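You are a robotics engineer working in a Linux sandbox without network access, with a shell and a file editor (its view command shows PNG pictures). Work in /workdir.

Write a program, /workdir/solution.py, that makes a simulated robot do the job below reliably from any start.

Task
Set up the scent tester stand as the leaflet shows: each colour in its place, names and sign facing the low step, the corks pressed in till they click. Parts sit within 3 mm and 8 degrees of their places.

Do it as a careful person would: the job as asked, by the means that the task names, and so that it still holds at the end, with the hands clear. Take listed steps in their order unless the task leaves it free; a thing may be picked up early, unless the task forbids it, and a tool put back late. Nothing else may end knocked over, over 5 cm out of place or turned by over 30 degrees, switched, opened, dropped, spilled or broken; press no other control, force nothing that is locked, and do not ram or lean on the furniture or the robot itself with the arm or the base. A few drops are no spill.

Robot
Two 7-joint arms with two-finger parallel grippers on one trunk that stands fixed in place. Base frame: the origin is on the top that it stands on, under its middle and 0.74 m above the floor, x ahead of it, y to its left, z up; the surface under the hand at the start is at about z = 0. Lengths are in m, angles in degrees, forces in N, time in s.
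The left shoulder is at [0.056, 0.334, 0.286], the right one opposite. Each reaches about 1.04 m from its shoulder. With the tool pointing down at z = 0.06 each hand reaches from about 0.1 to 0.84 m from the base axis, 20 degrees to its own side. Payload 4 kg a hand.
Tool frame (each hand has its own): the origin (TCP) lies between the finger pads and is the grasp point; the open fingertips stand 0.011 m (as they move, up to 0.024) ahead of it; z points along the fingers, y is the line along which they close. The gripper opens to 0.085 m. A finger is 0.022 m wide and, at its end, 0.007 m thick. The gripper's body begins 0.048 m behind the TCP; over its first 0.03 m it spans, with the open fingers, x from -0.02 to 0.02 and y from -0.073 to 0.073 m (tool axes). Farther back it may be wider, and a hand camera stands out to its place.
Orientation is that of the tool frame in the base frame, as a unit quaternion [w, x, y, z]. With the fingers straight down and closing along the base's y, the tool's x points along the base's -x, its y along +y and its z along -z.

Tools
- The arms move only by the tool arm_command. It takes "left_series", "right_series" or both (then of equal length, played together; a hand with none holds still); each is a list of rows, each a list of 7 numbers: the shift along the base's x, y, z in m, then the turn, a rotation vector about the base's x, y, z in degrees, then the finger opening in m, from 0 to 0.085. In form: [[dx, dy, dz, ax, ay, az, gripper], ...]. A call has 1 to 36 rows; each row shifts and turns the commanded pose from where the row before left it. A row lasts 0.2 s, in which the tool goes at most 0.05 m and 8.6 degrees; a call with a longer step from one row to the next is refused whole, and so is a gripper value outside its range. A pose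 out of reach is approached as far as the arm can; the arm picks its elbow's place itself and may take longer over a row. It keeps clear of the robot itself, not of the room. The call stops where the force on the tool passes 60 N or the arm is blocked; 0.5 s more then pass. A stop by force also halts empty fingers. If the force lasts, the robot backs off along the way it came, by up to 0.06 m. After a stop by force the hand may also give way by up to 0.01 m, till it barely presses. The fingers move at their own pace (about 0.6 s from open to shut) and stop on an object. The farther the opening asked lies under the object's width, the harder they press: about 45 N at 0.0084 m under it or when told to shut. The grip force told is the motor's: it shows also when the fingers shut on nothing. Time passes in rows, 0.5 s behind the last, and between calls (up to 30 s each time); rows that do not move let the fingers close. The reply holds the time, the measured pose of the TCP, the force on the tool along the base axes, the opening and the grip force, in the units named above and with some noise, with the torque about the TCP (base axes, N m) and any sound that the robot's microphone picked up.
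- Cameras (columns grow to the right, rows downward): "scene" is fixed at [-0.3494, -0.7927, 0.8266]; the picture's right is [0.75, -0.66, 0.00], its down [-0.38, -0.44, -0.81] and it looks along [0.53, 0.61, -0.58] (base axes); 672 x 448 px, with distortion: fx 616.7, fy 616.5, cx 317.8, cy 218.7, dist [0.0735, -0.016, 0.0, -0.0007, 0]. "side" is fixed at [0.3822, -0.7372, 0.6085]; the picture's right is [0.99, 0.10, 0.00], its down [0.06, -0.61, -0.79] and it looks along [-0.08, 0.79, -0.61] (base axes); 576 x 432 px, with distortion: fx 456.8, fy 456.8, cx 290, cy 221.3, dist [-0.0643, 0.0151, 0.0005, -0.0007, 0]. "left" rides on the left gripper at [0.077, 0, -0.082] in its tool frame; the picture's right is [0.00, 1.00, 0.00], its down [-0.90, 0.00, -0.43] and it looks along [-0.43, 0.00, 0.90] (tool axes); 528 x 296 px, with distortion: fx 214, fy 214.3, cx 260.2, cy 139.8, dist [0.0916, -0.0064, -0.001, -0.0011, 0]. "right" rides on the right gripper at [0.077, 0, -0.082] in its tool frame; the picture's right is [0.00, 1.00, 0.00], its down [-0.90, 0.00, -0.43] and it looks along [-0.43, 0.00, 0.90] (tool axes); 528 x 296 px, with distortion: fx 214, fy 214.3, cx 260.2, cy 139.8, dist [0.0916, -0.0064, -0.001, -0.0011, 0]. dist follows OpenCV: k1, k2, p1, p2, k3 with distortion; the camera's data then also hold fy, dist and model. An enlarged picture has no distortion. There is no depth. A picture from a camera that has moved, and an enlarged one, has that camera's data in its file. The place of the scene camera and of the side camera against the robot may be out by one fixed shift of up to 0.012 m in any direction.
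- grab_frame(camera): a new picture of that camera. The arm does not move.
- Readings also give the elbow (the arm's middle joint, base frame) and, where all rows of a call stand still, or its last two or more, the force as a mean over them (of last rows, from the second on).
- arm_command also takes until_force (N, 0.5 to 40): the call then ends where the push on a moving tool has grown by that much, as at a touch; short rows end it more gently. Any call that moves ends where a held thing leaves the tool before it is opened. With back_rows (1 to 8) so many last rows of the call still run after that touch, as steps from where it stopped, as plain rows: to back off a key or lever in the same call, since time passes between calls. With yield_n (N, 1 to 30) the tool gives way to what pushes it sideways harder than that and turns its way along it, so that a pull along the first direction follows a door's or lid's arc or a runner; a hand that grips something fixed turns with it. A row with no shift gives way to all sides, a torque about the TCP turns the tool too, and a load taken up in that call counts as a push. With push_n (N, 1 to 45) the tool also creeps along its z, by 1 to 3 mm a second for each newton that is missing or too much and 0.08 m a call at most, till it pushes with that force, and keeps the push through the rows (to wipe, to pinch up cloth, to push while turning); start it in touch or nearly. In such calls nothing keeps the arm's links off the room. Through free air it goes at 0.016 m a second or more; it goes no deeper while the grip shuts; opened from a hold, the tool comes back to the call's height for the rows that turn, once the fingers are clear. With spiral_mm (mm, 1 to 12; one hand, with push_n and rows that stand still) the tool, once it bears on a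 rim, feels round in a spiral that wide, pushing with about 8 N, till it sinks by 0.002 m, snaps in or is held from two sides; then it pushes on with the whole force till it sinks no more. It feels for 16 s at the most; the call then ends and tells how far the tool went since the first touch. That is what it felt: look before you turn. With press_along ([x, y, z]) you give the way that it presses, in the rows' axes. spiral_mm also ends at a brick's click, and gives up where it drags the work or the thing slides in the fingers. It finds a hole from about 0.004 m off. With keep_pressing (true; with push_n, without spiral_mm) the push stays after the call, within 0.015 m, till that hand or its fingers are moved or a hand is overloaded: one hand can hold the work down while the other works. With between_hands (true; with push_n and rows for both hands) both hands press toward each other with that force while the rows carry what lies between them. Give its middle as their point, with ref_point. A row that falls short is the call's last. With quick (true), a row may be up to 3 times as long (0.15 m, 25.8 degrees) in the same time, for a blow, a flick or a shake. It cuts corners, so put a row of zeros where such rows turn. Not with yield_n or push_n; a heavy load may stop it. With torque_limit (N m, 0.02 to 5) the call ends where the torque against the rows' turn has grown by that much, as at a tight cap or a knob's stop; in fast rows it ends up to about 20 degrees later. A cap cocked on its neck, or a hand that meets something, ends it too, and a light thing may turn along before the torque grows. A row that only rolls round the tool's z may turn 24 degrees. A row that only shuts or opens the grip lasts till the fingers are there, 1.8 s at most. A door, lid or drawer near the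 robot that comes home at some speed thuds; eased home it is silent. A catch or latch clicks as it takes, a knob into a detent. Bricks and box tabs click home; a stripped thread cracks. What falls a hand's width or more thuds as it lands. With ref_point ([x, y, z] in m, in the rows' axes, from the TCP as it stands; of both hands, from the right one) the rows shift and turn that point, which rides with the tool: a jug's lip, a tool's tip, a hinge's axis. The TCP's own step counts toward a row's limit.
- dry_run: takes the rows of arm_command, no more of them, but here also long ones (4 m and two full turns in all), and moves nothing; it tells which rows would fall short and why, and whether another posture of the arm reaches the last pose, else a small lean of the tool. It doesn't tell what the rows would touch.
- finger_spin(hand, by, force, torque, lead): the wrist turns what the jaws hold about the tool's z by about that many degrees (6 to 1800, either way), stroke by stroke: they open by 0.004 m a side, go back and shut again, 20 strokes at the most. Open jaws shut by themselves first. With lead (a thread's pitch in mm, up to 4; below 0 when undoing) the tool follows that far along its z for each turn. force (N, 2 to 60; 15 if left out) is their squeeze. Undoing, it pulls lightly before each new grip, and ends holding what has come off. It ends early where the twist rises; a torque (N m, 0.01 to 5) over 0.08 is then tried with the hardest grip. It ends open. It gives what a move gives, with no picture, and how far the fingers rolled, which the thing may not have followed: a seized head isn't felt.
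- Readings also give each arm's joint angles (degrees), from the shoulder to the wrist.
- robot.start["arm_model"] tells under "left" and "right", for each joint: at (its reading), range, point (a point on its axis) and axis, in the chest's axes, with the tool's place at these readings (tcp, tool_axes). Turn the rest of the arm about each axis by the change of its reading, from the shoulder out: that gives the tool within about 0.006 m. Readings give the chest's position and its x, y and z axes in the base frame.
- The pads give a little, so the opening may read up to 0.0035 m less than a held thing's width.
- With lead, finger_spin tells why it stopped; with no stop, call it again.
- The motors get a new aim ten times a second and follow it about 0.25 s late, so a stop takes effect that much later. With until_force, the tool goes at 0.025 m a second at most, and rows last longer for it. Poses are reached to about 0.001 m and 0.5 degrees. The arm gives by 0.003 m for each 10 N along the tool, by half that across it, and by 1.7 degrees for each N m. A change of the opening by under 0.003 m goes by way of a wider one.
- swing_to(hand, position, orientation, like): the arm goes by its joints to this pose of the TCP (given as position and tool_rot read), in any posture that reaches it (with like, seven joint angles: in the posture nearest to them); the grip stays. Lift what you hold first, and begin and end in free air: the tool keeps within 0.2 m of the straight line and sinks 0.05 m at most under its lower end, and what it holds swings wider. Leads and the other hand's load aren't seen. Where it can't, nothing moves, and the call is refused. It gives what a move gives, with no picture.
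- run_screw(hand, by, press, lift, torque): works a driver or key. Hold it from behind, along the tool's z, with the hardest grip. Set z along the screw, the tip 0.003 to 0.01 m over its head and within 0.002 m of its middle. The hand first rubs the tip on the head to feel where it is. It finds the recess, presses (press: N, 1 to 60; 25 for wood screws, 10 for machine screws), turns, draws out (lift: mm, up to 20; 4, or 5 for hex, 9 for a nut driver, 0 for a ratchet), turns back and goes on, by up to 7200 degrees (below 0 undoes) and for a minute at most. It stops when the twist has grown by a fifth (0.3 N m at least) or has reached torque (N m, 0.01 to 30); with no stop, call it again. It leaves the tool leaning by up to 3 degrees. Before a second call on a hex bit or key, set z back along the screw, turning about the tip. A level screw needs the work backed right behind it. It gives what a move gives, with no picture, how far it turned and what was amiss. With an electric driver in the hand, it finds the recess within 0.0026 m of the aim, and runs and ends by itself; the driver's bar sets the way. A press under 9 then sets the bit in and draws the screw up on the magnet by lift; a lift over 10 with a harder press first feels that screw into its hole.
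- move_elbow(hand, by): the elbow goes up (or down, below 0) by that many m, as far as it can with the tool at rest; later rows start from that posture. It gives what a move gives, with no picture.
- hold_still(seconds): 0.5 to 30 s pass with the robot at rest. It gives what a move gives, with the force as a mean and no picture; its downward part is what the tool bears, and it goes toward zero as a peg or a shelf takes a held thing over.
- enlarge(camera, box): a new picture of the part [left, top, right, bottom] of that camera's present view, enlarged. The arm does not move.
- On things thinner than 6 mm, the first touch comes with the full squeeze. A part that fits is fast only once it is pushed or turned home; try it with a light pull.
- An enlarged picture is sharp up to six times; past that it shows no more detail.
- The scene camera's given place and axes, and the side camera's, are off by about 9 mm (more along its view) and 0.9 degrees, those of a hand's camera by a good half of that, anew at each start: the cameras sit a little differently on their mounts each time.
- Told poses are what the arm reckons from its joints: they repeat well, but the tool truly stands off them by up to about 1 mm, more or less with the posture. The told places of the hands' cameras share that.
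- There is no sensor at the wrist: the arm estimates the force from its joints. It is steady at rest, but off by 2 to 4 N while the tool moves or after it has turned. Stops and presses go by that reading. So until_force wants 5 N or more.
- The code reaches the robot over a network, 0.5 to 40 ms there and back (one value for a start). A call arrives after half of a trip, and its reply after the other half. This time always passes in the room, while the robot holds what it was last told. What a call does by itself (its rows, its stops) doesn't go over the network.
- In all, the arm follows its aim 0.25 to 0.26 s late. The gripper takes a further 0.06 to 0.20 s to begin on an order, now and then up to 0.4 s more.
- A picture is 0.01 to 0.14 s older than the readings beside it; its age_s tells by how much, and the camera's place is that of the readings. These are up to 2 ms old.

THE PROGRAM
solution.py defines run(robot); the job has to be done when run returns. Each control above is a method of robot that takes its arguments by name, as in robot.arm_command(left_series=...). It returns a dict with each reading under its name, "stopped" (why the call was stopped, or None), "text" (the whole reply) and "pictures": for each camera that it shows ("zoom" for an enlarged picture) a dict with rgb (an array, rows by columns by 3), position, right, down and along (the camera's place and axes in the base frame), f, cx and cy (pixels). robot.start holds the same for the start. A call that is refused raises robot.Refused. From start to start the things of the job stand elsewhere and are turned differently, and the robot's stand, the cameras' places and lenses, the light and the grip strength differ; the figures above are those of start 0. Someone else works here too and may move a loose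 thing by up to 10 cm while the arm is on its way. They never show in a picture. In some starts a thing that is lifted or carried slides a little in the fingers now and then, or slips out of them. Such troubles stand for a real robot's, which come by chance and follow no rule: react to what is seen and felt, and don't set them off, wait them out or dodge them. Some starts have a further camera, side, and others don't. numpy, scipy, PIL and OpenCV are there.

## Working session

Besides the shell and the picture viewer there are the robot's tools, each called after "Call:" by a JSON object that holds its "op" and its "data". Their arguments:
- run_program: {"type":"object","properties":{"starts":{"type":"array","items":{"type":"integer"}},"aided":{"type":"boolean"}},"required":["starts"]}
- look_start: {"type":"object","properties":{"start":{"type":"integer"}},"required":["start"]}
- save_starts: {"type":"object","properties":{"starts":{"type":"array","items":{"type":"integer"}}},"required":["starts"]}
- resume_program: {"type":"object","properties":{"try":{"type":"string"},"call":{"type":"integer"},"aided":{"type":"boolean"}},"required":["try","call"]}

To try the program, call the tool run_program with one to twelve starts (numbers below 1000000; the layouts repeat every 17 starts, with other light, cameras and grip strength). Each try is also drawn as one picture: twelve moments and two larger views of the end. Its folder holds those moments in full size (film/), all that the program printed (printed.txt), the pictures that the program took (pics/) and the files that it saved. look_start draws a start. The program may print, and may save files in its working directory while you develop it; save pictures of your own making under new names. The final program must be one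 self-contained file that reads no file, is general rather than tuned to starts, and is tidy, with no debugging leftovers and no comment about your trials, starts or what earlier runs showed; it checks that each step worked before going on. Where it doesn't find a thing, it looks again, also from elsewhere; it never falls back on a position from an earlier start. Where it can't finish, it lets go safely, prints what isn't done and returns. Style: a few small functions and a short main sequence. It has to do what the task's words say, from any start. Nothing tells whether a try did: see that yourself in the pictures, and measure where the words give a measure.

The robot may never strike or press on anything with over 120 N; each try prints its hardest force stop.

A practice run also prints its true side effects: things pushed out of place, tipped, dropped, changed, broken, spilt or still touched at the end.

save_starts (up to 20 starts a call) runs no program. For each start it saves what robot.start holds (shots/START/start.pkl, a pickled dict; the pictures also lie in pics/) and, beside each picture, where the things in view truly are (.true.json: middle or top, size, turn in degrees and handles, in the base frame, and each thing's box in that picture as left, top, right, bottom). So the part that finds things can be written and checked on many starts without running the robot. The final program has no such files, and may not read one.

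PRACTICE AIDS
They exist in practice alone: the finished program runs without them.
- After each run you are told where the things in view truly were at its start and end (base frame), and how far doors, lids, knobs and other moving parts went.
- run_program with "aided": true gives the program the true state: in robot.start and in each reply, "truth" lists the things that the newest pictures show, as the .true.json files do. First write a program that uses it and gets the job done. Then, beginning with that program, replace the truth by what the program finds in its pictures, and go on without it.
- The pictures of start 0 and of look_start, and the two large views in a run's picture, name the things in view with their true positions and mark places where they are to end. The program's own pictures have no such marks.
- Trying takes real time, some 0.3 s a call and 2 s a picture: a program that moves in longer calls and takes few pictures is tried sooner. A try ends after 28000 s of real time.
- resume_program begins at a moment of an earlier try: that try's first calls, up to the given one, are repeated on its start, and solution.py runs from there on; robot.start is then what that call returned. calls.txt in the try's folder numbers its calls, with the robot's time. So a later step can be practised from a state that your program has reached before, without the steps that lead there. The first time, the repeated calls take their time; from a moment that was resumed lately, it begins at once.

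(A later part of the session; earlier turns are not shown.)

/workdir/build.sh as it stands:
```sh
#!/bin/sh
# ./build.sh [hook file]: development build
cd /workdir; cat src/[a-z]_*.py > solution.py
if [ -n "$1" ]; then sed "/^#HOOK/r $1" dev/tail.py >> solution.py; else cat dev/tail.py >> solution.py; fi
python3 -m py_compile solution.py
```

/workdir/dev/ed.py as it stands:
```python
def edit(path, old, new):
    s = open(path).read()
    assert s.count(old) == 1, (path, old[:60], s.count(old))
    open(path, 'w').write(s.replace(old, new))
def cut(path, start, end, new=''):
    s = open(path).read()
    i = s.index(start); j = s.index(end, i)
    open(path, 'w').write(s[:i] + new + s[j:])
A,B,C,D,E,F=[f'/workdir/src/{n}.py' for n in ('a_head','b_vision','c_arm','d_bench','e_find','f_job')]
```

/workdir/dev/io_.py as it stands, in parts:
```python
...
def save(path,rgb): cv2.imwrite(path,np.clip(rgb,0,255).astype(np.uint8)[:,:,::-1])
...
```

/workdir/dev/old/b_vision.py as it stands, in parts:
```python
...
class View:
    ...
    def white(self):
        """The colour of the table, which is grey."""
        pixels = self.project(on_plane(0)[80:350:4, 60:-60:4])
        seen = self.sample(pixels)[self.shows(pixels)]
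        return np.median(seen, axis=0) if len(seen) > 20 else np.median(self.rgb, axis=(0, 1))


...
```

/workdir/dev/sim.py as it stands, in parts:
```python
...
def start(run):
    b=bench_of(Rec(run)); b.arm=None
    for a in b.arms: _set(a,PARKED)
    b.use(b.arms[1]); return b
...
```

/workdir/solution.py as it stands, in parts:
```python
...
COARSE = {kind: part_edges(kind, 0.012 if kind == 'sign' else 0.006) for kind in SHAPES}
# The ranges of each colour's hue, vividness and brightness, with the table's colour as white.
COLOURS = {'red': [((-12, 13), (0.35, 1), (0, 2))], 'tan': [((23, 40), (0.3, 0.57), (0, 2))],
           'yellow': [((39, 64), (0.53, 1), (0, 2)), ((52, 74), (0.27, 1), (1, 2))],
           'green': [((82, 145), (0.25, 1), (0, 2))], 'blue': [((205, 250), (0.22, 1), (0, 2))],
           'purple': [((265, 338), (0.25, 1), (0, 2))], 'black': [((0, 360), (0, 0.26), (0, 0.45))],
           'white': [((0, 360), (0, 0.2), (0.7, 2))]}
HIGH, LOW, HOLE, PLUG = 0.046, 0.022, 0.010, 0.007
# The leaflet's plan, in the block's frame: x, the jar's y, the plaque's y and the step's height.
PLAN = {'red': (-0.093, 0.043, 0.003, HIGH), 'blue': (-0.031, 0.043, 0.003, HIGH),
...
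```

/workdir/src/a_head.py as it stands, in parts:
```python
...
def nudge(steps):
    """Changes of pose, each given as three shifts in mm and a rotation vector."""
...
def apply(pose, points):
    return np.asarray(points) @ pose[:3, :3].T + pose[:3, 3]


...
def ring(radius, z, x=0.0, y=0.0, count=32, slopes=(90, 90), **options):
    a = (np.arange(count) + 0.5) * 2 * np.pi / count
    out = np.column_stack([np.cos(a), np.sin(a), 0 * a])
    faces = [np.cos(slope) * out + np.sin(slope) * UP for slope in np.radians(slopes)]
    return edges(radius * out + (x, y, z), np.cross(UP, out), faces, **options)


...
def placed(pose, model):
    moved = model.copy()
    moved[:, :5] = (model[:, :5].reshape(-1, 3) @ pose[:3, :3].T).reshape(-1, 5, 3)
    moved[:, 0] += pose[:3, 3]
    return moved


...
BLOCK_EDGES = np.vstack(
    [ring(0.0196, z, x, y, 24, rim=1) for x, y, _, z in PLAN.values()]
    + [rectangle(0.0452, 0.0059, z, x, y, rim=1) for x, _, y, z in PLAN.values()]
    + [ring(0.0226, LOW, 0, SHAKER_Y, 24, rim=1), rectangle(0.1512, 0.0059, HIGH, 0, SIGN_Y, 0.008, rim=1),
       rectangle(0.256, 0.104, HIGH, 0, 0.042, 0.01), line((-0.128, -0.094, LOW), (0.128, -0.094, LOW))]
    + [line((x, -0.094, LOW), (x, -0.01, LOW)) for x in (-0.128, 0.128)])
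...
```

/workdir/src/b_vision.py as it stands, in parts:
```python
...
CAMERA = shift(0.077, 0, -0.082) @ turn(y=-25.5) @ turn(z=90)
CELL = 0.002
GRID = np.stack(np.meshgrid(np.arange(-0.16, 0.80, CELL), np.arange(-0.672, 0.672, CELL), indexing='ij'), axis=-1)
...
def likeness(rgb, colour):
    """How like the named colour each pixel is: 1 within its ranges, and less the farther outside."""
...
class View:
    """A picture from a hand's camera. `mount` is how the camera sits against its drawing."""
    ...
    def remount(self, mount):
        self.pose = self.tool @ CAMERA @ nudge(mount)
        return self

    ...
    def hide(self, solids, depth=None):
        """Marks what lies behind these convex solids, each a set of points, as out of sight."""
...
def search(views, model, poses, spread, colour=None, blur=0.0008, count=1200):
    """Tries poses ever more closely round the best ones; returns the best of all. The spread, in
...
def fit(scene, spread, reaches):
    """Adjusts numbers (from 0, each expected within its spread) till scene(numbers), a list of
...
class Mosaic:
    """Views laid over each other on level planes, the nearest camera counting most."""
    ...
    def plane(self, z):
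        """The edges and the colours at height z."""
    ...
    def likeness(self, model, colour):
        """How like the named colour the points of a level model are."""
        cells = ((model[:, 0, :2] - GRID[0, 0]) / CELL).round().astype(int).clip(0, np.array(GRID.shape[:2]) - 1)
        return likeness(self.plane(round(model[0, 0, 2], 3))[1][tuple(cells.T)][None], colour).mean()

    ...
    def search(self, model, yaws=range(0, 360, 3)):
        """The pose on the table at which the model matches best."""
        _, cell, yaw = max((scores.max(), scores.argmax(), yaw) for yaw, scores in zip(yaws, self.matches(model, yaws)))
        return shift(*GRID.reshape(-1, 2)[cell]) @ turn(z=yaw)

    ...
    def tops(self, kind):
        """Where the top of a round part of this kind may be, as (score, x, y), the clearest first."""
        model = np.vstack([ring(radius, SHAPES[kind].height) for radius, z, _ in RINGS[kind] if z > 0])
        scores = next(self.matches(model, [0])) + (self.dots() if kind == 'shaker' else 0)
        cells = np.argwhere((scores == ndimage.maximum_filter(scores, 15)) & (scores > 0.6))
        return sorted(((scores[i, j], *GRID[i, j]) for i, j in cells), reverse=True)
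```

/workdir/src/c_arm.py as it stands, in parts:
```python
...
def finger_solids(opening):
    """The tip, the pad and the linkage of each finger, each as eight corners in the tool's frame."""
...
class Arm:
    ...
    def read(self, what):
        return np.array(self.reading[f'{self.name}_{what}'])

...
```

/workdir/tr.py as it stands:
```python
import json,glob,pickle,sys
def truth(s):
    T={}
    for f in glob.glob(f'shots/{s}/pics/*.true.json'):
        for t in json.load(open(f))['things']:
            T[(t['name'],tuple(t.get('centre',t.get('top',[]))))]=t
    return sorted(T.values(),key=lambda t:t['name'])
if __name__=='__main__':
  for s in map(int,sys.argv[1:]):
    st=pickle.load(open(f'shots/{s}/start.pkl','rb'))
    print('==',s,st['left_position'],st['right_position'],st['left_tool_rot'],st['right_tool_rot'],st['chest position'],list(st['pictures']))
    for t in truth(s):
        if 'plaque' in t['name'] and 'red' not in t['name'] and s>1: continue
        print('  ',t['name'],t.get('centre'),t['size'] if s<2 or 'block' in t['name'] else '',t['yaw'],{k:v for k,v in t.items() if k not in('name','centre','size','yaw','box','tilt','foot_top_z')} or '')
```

View /tmp/story.png

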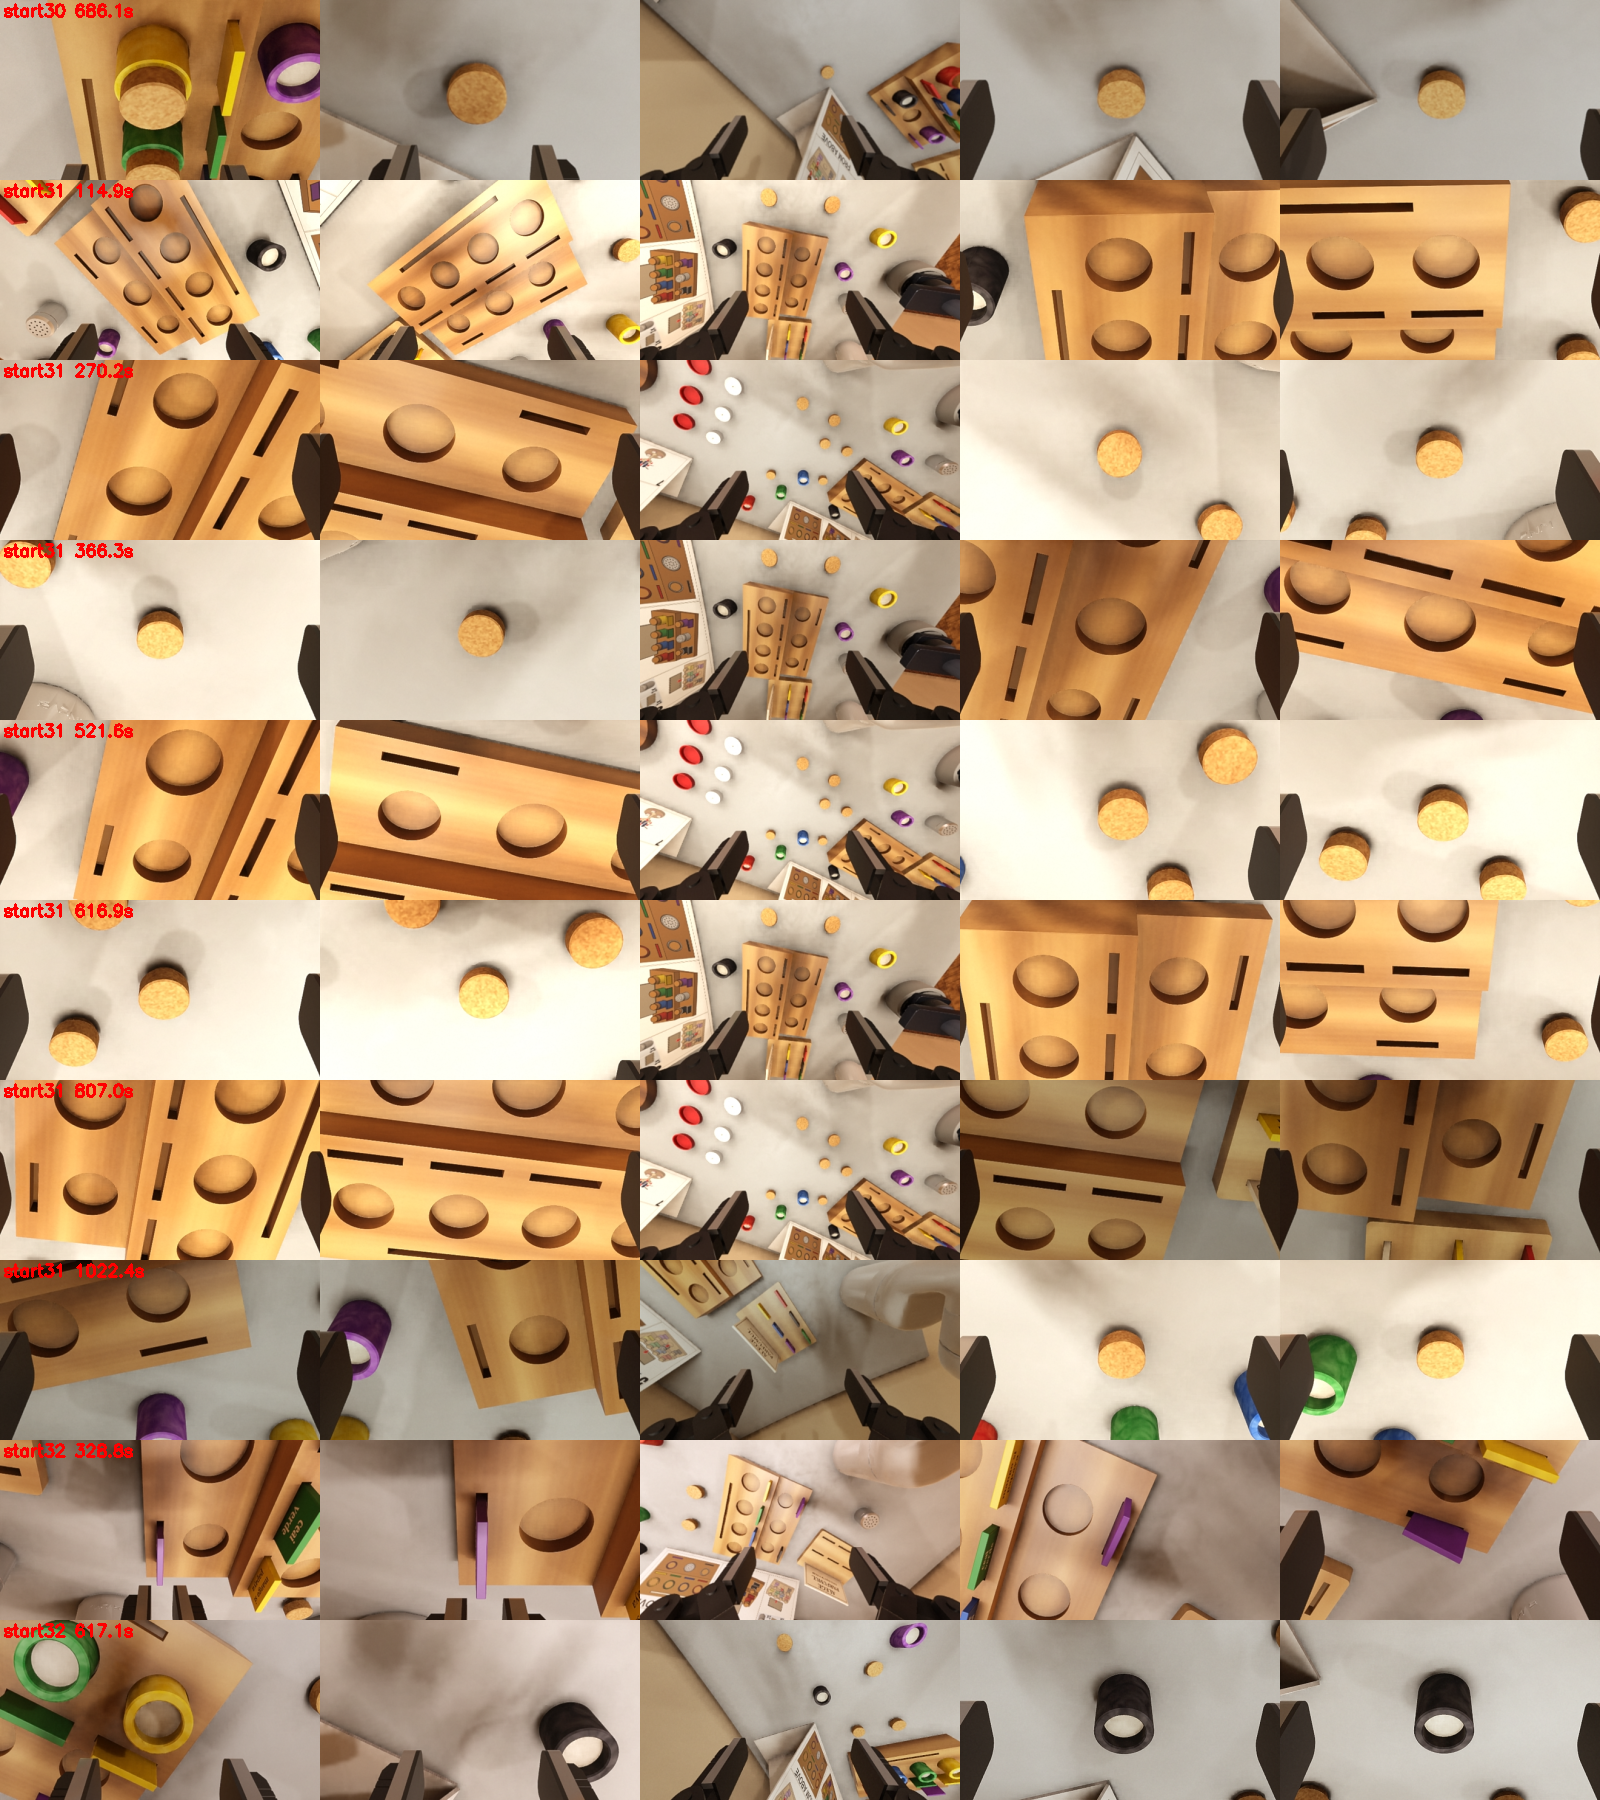

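```bash
cd /workdir && cat > dev/clean.py <<'E'
# loads a clean run's pictures as views
exec(open('/workdir/dev/h.py').read())
import json
from PIL import Image
def load(run):
    out=[]
    for f in sorted(glob.glob(f'/workdir/runs/{run}/pics/*.json'),key=lambda f:int(os.path.basename(f).split('_')[0])):
        if os.path.basename(f).startswith('000') or 'true' in f: continue
        d=json.load(open(f)); d['rgb']=np.array(Image.open(f[:-4]+'png').convert('RGB')); P=np.eye(4)
        P[:3,:4]=np.array([d['right'],d['down'],d['along'],d['position']]).T
        d['tool']=P@inv(CAMERA); d['name']=os.path.basename(f)[:-5]; out.append(d)
    return out
def mk(d,mount=np.zeros(6),white=None):
    return View(d,d['tool'],mount,white).hide([apply(d['tool'],q) for q in finger_solids(0.085)],0)
def survey_of(run):
    D=load(run); k=0; views=[]; block=None; cal={}
    for arm in ('left','right'):
        new=[mk(d) for d in D[k:k+4]]; k+=4; white=np.median([v.white for v in new],axis=0)
        if block is None: block=Mosaic(new).search(BLOCK_EDGES)
        cv=[]
        while 'zoom' in D[k]['name'] and len(cv)<4 and abs(D[k]['tool'][2,3]-0.19)<0.003: cv.append(mk(D[k],white=white)); k+=1
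        moved=lambda x: block@nudge([x[6],x[7],0,0,0,x[8]])
        x,share=fit(lambda x:[(v.remount(x[:6]),placed(moved(x),BLOCK_EDGES)) for v in cv],np.array([4,4,6,.5,.5,.5,10,10,3]),[20,16,12,8,6,4,3,2,2])
        block=moved(x); views+=[v.remount(x[:6]) for v in new]; cal[arm]=x[:6],white
    return D,views,block,cal
E
cat > /tmp/t3.py <<'E'
exec(open('/workdir/dev/clean.py').read())
D,views,block,cal=survey_of('024_start31'); print(cal,[v.white for v in views])
m=Mosaic(views); col=m.plane(0.019)[1]
for s,x,y in m.tops('cork')[:22]:
    cells=((ring(0.006,0.019,x,y)[:,0,:2]-GRID[0,0])/CELL).round().astype(int); c=col[tuple(cells.T)].mean(0)
    h=cv2.cvtColor(c[None,None].astype(np.float32),cv2.COLOR_RGB2HSV)[0,0]
    print(round(s,2),round(x,3),round(y,3),'tan',round(m.likeness(ring(0.006,0.019,x,y),'tan'),2),c,h,'viv',round(h[1]*h[2]/(h[2]+.25),2))
Image.fromarray(np.vstack([np.hstack([v.rgb.astype(np.uint8) for v in views[i:i+2]]) for i in (2,4,6)])).save('/tmp/a.png')
E
python3 /tmp/t3.py
```

```text
{'left': (array([-1.79,  0.05, -3.96, -0.55,  0.4 ,  0.01]), array([144.24, 129.27, 109.11], dtype=float32)), 'right': (array([ 0.69, -0.16,  2.38, -0.6 , -0.05, -0.2 ]), array([235.01, 217.1 , 194.76], dtype=float32))} [array([136.21, 123.39, 105.26], dtype=float32), array([142.45, 128.54, 108.88], dtype=float32), array([146.04, 129.99, 109.34], dtype=float32), array([153.21, 134.06, 112.39], dtype=float32), array([246.34, 229.88, 207.96], dtype=float32), array([246.78, 230.63, 208.91], dtype=float32), array([223.68, 204.33, 181.56], dtype=float32), array([212.79, 187.49, 162.01], dtype=float32)]
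0.93 0.25 -0.146 tan 0.8 [1.15 1.01 0.66] [42.92  0.43  1.15] viv 0.35
0.91 0.384 -0.138 tan 1.0 [1.1  0.91 0.55] [38.8  0.5  1.1] viv 0.41
0.9 0.46 -0.304 tan 0.29 [1.05 0.98 0.62] [49.57  0.41  1.05] viv 0.33
0.88 0.266 -0.22 tan 0.4 [1.13 1.04 0.68] [47.65  0.4   1.13] viv 0.33
0.87 0.194 -0.242 tan 0.68 [1.08 0.95 0.59] [44.09  0.45  1.08] viv 0.37
0.86 0.204 -0.342 tan 0.34 [1.06 0.97 0.61] [48.41  0.42  1.06] viv 0.34
0.81 0.624 -0.316 tan 0.01 [1.03 1.07 1.01] [92.88  0.05  1.07] viv 0.04
0.79 0.422 -0.574 tan 0.07 [1.   0.28 0.27] [0.89 0.74 1.  ] viv 0.59
0.78 0.486 -0.014 tan 0.0 [1.22 1.31 1.36] [199.67   0.11   1.36] viv 0.09
0.78 0.41 -0.21 tan 0.0 [1.11 1.21 1.27] [202.8    0.12   1.27] viv 0.1
0.77 0.268 -0.574 tan 0.07 [1.02 0.34 0.33] [1.17 0.68 1.02] viv 0.55
0.74 0.344 -0.574 tan 0.07 [0.99 0.3  0.29] [1.   0.71 0.99] viv 0.57
0.73 0.172 0.002 tan 0.0 [1.19 1.24 1.33] [218.18   0.11   1.33] viv 0.09
0.72 0.512 -0.244 tan 0.01 [1.04 1.12 1.05] [129.67   0.07   1.12] viv 0.06
0.7 0.11 -0.098 tan 0.02 [1.18 1.22 1.14] [91.11  0.07  1.22] viv 0.06
```

View /tmp/a.png

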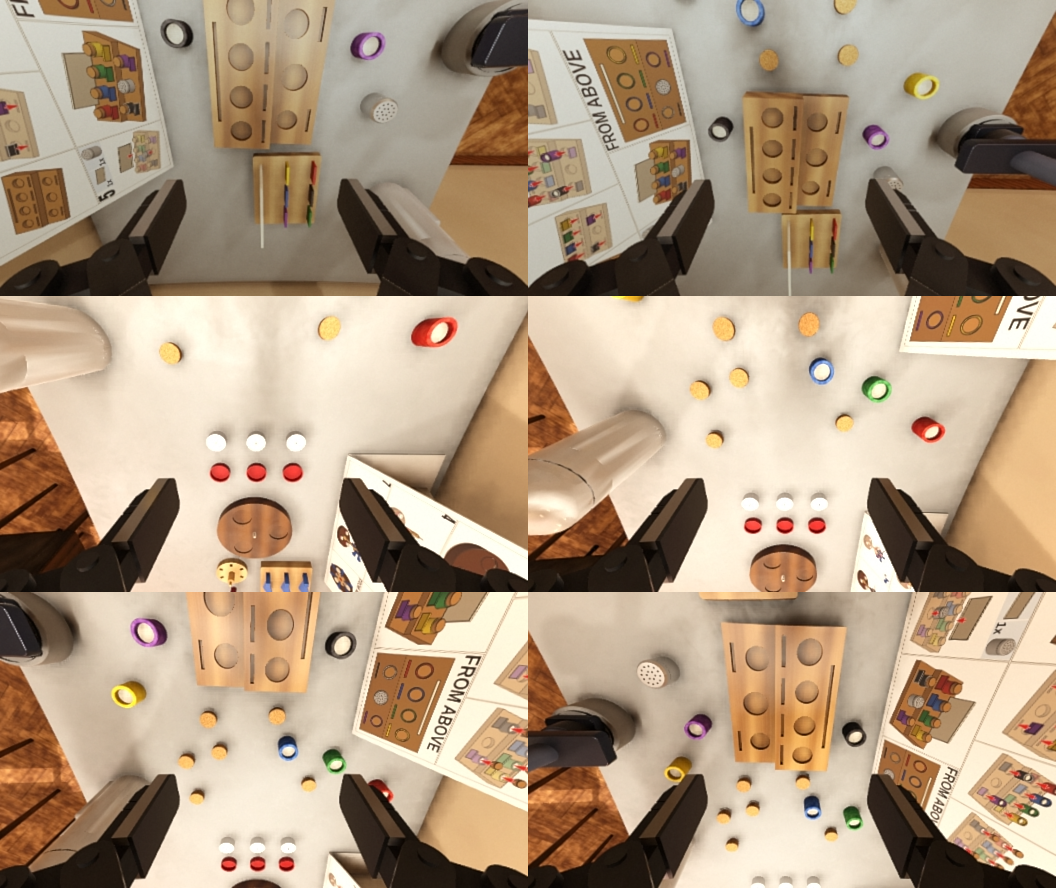

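Call:
{"op": "save_starts", "data": {"starts": [100,101,102,103,104,105,106,107,108,109,110,111,112,113,114,115,116,117,118,119]}}

```text
shots/100: start.pkl, pics/000_scene.true.json, pics/000_right.true.json, pics/000_left.true.json, pics/000_side.true.json
shots/101: start.pkl, pics/000_scene.true.json, pics/000_right.true.json, pics/000_left.true.json, pics/000_side.true.json
shots/102: start.pkl, pics/000_scene.true.json, pics/000_right.true.json, pics/000_left.true.json, pics/000_side.true.json
shots/103: start.pkl, pics/000_scene.true.json, pics/000_right.true.json, pics/000_left.true.json, pics/000_side.true.json
shots/104: start.pkl, pics/000_scene.true.json, pics/000_right.true.json, pics/000_left.true.json, pics/000_side.true.json
shots/105: start.pkl, pics/000_scene.true.json, pics/000_right.true.json, pics/000_left.true.json, pics/000_side.true.json
shots/106: start.pkl, pics/000_scene.true.json, pics/000_right.true.json, pics/000_left.true.json, pics/000_side.true.json
shots/107: start.pkl, pics/000_scene.true.json, pics/000_right.true.json, pics/000_left.true.json, pics/000_side.true.json
shots/108: start.pkl, pics/000_scene.true.json, pics/000_right.true.json, pics/000_left.true.json, pics/000_side.true.json
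shots/109: start.pkl, pics/000_scene.true.json, pics/000_right.true.json, pics/000_left.true.json, pics/000_side.true.json
shots/110: start.pkl, pics/000_scene.true.json, pics/000_right.true.json, pics/000_left.true.json, pics/000_side.true.json
shots/111: start.pkl, pics/000_scene.true.json, pics/000_right.true.json, pics/000_left.true.json, pics/000_side.true.json
shots/112: start.pkl, pics/000_scene.true.json, pics/000_right.true.json, pics/000_left.true.json, pics/000_side.true.json
shots/113: start.pkl, pics/000_scene.true.json, pics/000_right.true.json, pics/000_left.true.json, pics/000_side.true.json
shots/114: start.pkl, pics/000_scene.true.json, pics/000_right.true.json, pics/000_left.true.json, pics/000_side.true.json
shots/115: start.pkl, pics/000_scene.true.json, pics/000_right.true.json, pics/000_left.true.json, pics/000_side.true.json
shots/116: start.pkl, pics/000_scene.true.json, pics/000_right.true.json, pics/000_left.true.json, pics/000_side.true.json
shots/117: start.pkl, pics/000_scene.true.json, pics/000_right.true.json, pics/000_left.true.json, pics/000_side.true.json
shots/118: start.pkl, pics/000_scene.true.json, pics/000_right.true.json, pics/000_left.true.json, pics/000_side.true.json
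shots/119: start.pkl, pics/000_scene.true.json, pics/000_right.true.json, pics/000_left.true.json, pics/000_side.true.json
```

Call:
{"op": "save_starts", "data": {"starts": [120,121,122,123,124,125,126,127,128,129,130,131,132,133,134,135,136,137,138,139]}}

```text
shots/120: start.pkl, pics/000_scene.true.json, pics/000_right.true.json, pics/000_left.true.json, pics/000_side.true.json
shots/121: start.pkl, pics/000_scene.true.json, pics/000_right.true.json, pics/000_left.true.json, pics/000_side.true.json
shots/122: start.pkl, pics/000_scene.true.json, pics/000_right.true.json, pics/000_left.true.json, pics/000_side.true.json
shots/123: start.pkl, pics/000_scene.true.json, pics/000_right.true.json, pics/000_left.true.json, pics/000_side.true.json
shots/124: start.pkl, pics/000_scene.true.json, pics/000_right.true.json, pics/000_left.true.json, pics/000_side.true.json
shots/125: start.pkl, pics/000_scene.true.json, pics/000_right.true.json, pics/000_left.true.json, pics/000_side.true.json
shots/126: start.pkl, pics/000_scene.true.json, pics/000_right.true.json, pics/000_left.true.json, pics/000_side.true.json
shots/127: start.pkl, pics/000_scene.true.json, pics/000_right.true.json, pics/000_left.true.json, pics/000_side.true.json
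shots/128: start.pkl, pics/000_scene.true.json, pics/000_right.true.json, pics/000_left.true.json, pics/000_side.true.json
shots/129: start.pkl, pics/000_scene.true.json, pics/000_right.true.json, pics/000_left.true.json, pics/000_side.true.json
shots/130: start.pkl, pics/000_scene.true.json, pics/000_right.true.json, pics/000_left.true.json, pics/000_side.true.json
shots/131: start.pkl, pics/000_scene.true.json, pics/000_right.true.json, pics/000_left.true.json, pics/000_side.true.json
shots/132: start.pkl, pics/000_scene.true.json, pics/000_right.true.json, pics/000_left.true.json, pics/000_side.true.json
shots/133: start.pkl, pics/000_scene.true.json, pics/000_right.true.json, pics/000_left.true.json, pics/000_side.true.json
shots/134: start.pkl, pics/000_scene.true.json, pics/000_right.true.json, pics/000_left.true.json, pics/000_side.true.json
shots/135: start.pkl, pics/000_scene.true.json, pics/000_right.true.json, pics/000_left.true.json, pics/000_side.true.json
shots/136: start.pkl, pics/000_scene.true.json, pics/000_right.true.json, pics/000_left.true.json, pics/000_side.true.json
shots/137: start.pkl, pics/000_scene.true.json, pics/000_right.true.json, pics/000_left.true.json, pics/000_side.true.json
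shots/138: start.pkl, pics/000_scene.true.json, pics/000_right.true.json, pics/000_left.true.json, pics/000_side.true.json
shots/139: start.pkl, pics/000_scene.true.json, pics/000_right.true.json, pics/000_left.true.json, pics/000_side.true.json
```

Call:
{"op": "save_starts", "data": {"starts": [140,141,142,143,144,145,146,147,148,149,150,151,152,153,154,155,156,157,158,159]}}

```text
shots/140: start.pkl, pics/000_scene.true.json, pics/000_right.true.json, pics/000_left.true.json, pics/000_side.true.json
shots/141: start.pkl, pics/000_scene.true.json, pics/000_right.true.json, pics/000_left.true.json, pics/000_side.true.json
shots/142: start.pkl, pics/000_scene.true.json, pics/000_right.true.json, pics/000_left.true.json, pics/000_side.true.json
shots/143: start.pkl, pics/000_scene.true.json, pics/000_right.true.json, pics/000_left.true.json, pics/000_side.true.json
shots/144: start.pkl, pics/000_scene.true.json, pics/000_right.true.json, pics/000_left.true.json, pics/000_side.true.json
shots/145: start.pkl, pics/000_scene.true.json, pics/000_right.true.json, pics/000_left.true.json, pics/000_side.true.json
shots/146: start.pkl, pics/000_scene.true.json, pics/000_right.true.json, pics/000_left.true.json, pics/000_side.true.json
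shots/147: start.pkl, pics/000_scene.true.json, pics/000_right.true.json, pics/000_left.true.json, pics/000_side.true.json
shots/148: start.pkl, pics/000_scene.true.json, pics/000_right.true.json, pics/000_left.true.json, pics/000_side.true.json
shots/149: start.pkl, pics/000_scene.true.json, pics/000_right.true.json, pics/000_left.true.json, pics/000_side.true.json
shots/150: start.pkl, pics/000_scene.true.json, pics/000_right.true.json, pics/000_left.true.json, pics/000_side.true.json
shots/151: start.pkl, pics/000_scene.true.json, pics/000_right.true.json, pics/000_left.true.json, pics/000_side.true.json
shots/152: start.pkl, pics/000_scene.true.json, pics/000_right.true.json, pics/000_left.true.json, pics/000_side.true.json
shots/153: start.pkl, pics/000_scene.true.json, pics/000_right.true.json, pics/000_left.true.json, pics/000_side.true.json
shots/154: start.pkl, pics/000_scene.true.json, pics/000_right.true.json, pics/000_left.true.json, pics/000_side.true.json
shots/155: start.pkl, pics/000_scene.true.json, pics/000_right.true.json, pics/000_left.true.json, pics/000_side.true.json
shots/156: start.pkl, pics/000_scene.true.json, pics/000_right.true.json, pics/000_left.true.json, pics/000_side.true.json
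shots/157: start.pkl, pics/000_scene.true.json, pics/000_right.true.json, pics/000_left.true.json, pics/000_side.true.json
shots/158: start.pkl, pics/000_scene.true.json, pics/000_right.true.json, pics/000_left.true.json, pics/000_side.true.json
shots/159: start.pkl, pics/000_scene.true.json, pics/000_right.true.json, pics/000_left.true.json, pics/000_side.true.json
```

```bash
cd /workdir && cat > /tmp/cams.py <<'E'
exec(open('/workdir/dev/clean.py').read())
rows=[];ims={}
for n in list(range(100,160)):
    st=pickle.load(open(f'shots/{n}/start.pkl','rb'))
    for cam in ('left','right'):
        d=dict(st['pictures'][cam]); P=np.eye(4); P[:3,:4]=np.array([d['right'],d['down'],d['along'],d['position']]).T; d['tool']=P@inv(CAMERA)
        v=mk(d); g=v.rgb.mean(2)
        fine=np.percentile(np.abs(cv2.Laplacian(cv2.GaussianBlur(g,(0,0),0.6),-1)),99)/np.percentile(np.abs(cv2.Laplacian(cv2.GaussianBlur(g,(0,0),2),-1)),99)
        grain=np.median(np.abs(g-cv2.medianBlur(g.astype(np.float32),3)))+np.percentile(np.abs(g-cv2.blur(g,(3,3))),30)
        rows.append((n,cam,v.white.max(),v.white[0]/v.white[2],v.white[1]/np.sqrt(v.white[0]*v.white[2]),fine,grain/v.white.mean()*100,(v.rgb.max(2)>250).mean())); ims[n,cam]=d['rgb']
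pick=[]
for k,name in enumerate(['bright','r/b','green','sharp','grain','clipped'],2):
    r=sorted(rows,key=lambda r:r[k]); print(name,'low',[(a[0],a[1][0],round(float(a[k]),2)) for a in r[:4]],'high',[(a[0],a[1][0],round(float(a[k]),2)) for a in r[::-1][:5]],'median',round(float(r[60][k]),2))
    pick+=[r[0][:2],r[-1][:2]]
out=[]
for p in pick:
    im=cv2.resize(ims[p],(396,222),interpolation=cv2.INTER_AREA); cv2.putText(im,f'{p[0]} {p[1]}',(3,16),0,0.55,(255,0,0),2); out.append(im)
Image.fromarray(np.vstack([np.hstack(out[i:i+4]) for i in (0,4,8)])).save('/tmp/a.png')
E
python3 /tmp/cams.py; ls dev; tail -20 dev/tail.py
```

```text
bright low [(123, 'l', 131.3), (138, 'r', 135.67), (142, 'r', 139.14), (122, 'l', 139.91)] high [(109, 'l', 224.45), (155, 'r', 224.1), (126, 'l', 223.41), (100, 'l', 218.04), (141, 'r', 216.71)] median 177.69
r/b low [(120, 'r', 1.08), (100, 'r', 1.14), (134, 'r', 1.19), (150, 'l', 1.21)] high [(139, 'l', 2.08), (113, 'l', 1.75), (114, 'r', 1.74), (102, 'l', 1.72), (149, 'l', 1.69)] median 1.41
green low [(122, 'r', 0.95), (156, 'r', 0.96), (139, 'r', 0.96), (124, 'r', 0.97)] high [(119, 'l', 1.08), (112, 'l', 1.07), (149, 'l', 1.06), (154, 'l', 1.05), (158, 'l', 1.05)] median 1.01
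sharp low [(106, 'l', 2.83), (137, 'l', 3.09), (122, 'l', 3.18), (140, 'l', 3.27)] high [(119, 'r', 7.41), (146, 'l', 7.3), (106, 'r', 7.15), (129, 'r', 6.99), (159, 'r', 6.93)] median 4.59
grain low [(101, 'r', 0.17), (100, 'l', 0.33), (150, 'l', 0.36), (142, 'l', 0.37)] high [(143, 'l', 1.39), (159, 'r', 1.37), (137, 'r', 1.28), (156, 'r', 1.25), (139, 'l', 1.22)] median 0.58
clipped low [(101, 'r', 0.0), (102, 'r', 0.0), (104, 'r', 0.0), (105, 'r', 0.0)] high [(155, 'r', 0.26), (100, 'l', 0.2), (109, 'l', 0.11), (125, 'r', 0.11), (139, 'l', 0.11)] median 0.0
cal
cal.py
clean.py
ds.py
ed.py
explore1.py
explore2.py
h.py
hook_drop.py
hook_drop2.py
hook_flat.py
hook_reach.py
io_.py
kin.py
nfw.py
nfw2.py
old
plan_test.py
resume.py
sim.py
slide.py
sol_v1.py
src_v1
src_v2_tip
src_v3
src_v4
story.py
t.png
tail.py
v0.py
verify.py
                 parts=[(p.kind, p.colour, L(p.pose), p.lost, p.unread, p.done) for p in bench.parts], key=key)
    print(_n[0], state, file=open('states.txt', 'a'))
    return _advance(bench, part, key)
def _restore(bench, state):
    for a, (m, w, o) in zip(bench.arms, state['arms']):
        a.mount, a.white, a.opening = np.array(m), np.array(w, np.float32), o
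        a.picture = a.robot.grab_frame(camera=a.name)['pictures'][a.name]
    bench.arm = bench.arms[state['arm']]
    for f, p in zip((bench.block, bench.rack, bench.leaflet), state['fixtures']): f.pose = np.array(p)
    bench.parts = [Part(k, c, np.array(p), l, u, d) for k, c, p, l, u, d in state['parts']]
#HOOK
def run(robot):
    p = _Proxy(robot)
    _truth.update({t['name']: t for t in robot.start.get('truth') or []})
    try:
        _run(p)
    except BaseException:
        note(_tb.format_exc()); raise
    finally:
        _pickle.dump((robot.start, p.rec), open('rec.pkl', 'wb'))
```

View /tmp/a.png

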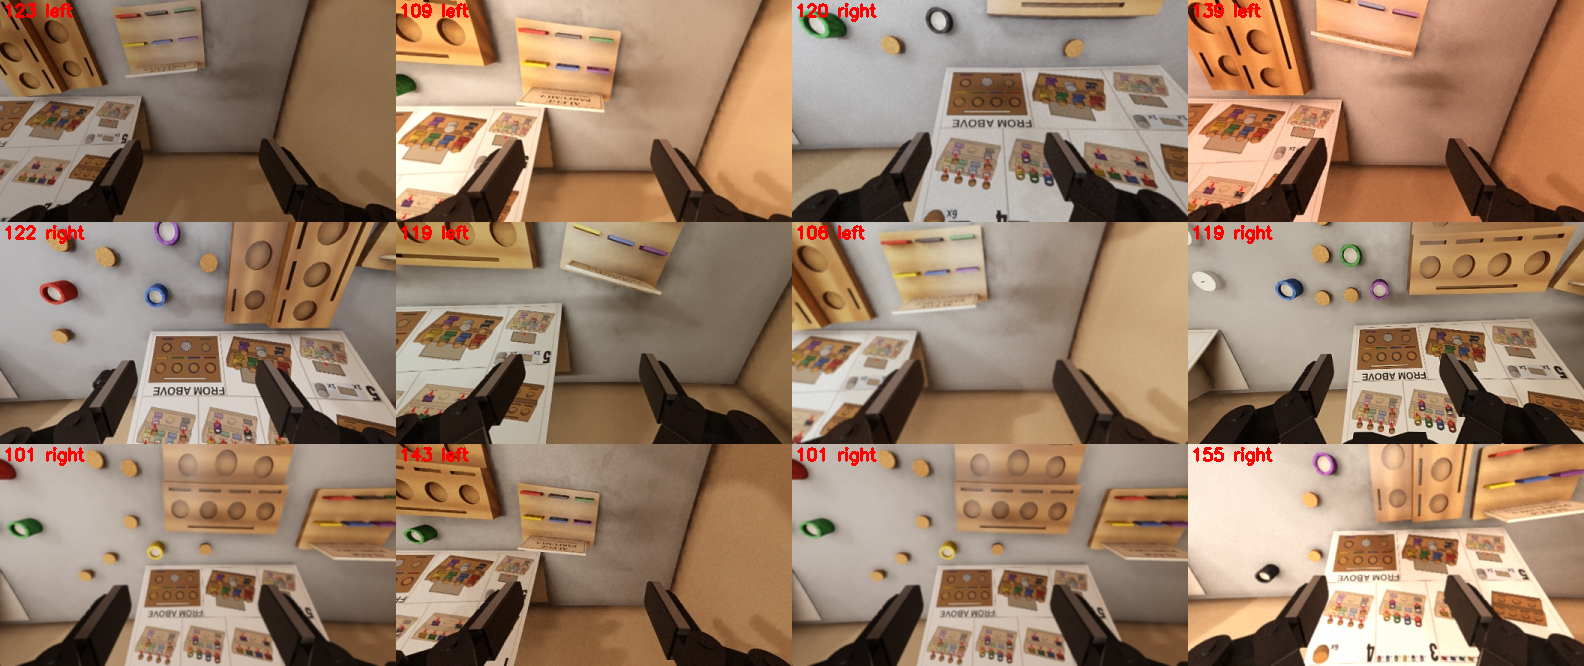

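```bash
cd /workdir && cp solution.py dev/sol_v2.py && python3 - <<'E'
exec(open('dev/ed.py').read())
cut(A,"# The ranges of each colour's hue","HIGH, LOW, HOLE",'''# The ranges of each colour's hue, vividness and brightness, with the table's colour as white.
# A second range is the colour as an overexposed picture shows it.
COLOURS = {'red': [((-12, 13), (0.35, 1), (0, 2))], 'green': [((82, 145), (0.25, 1), (0, 2))],
           'blue': [((205, 250), (0.22, 1), (0, 2))], 'purple': [((265, 338), (0.25, 1), (0, 2))],
           'yellow': [((39, 64), (0.53, 1), (0, 2)), ((52, 74), (0.27, 1), (1, 2))],
           'tan': [((23, 40), (0.3, 0.57), (0, 2)), ((35, 55), (0.25, 0.48), (1, 2))],
           'black': [((0, 360), (0, 0.26), (0, 0.45))], 'white': [((0, 360), (0, 0.2), (0.7, 2))]}
''')
E
python3 /tmp/t3.py | tail -16 | cut -c1-40; ./build.sh
```

```text
{'left': (array([-1.79,  0.05, -3.96, -0
0.93 0.25 -0.146 tan 1.0 [1.15 1.01 0.66
0.91 0.384 -0.138 tan 1.0 [1.1  0.91 0.5
0.9 0.46 -0.304 tan 1.0 [1.05 0.98 0.62]
0.88 0.266 -0.22 tan 1.0 [1.13 1.04 0.68
0.87 0.194 -0.242 tan 1.0 [1.08 0.95 0.5
0.86 0.204 -0.342 tan 1.0 [1.06 0.97 0.6
0.81 0.624 -0.316 tan 0.02 [1.03 1.07 1.
0.79 0.422 -0.574 tan 0.07 [1.   0.28 0.
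0.78 0.486 -0.014 tan 0.0 [1.22 1.31 1.3
0.78 0.41 -0.21 tan 0.0 [1.11 1.21 1.27]
0.77 0.268 -0.574 tan 0.07 [1.02 0.34 0.
0.74 0.344 -0.574 tan 0.07 [0.99 0.3  0.
0.73 0.172 0.002 tan 0.0 [1.19 1.24 1.33
0.72 0.512 -0.244 tan 0.01 [1.04 1.12 1.
0.7 0.11 -0.098 tan 0.04 [1.18 1.22 1.14
```

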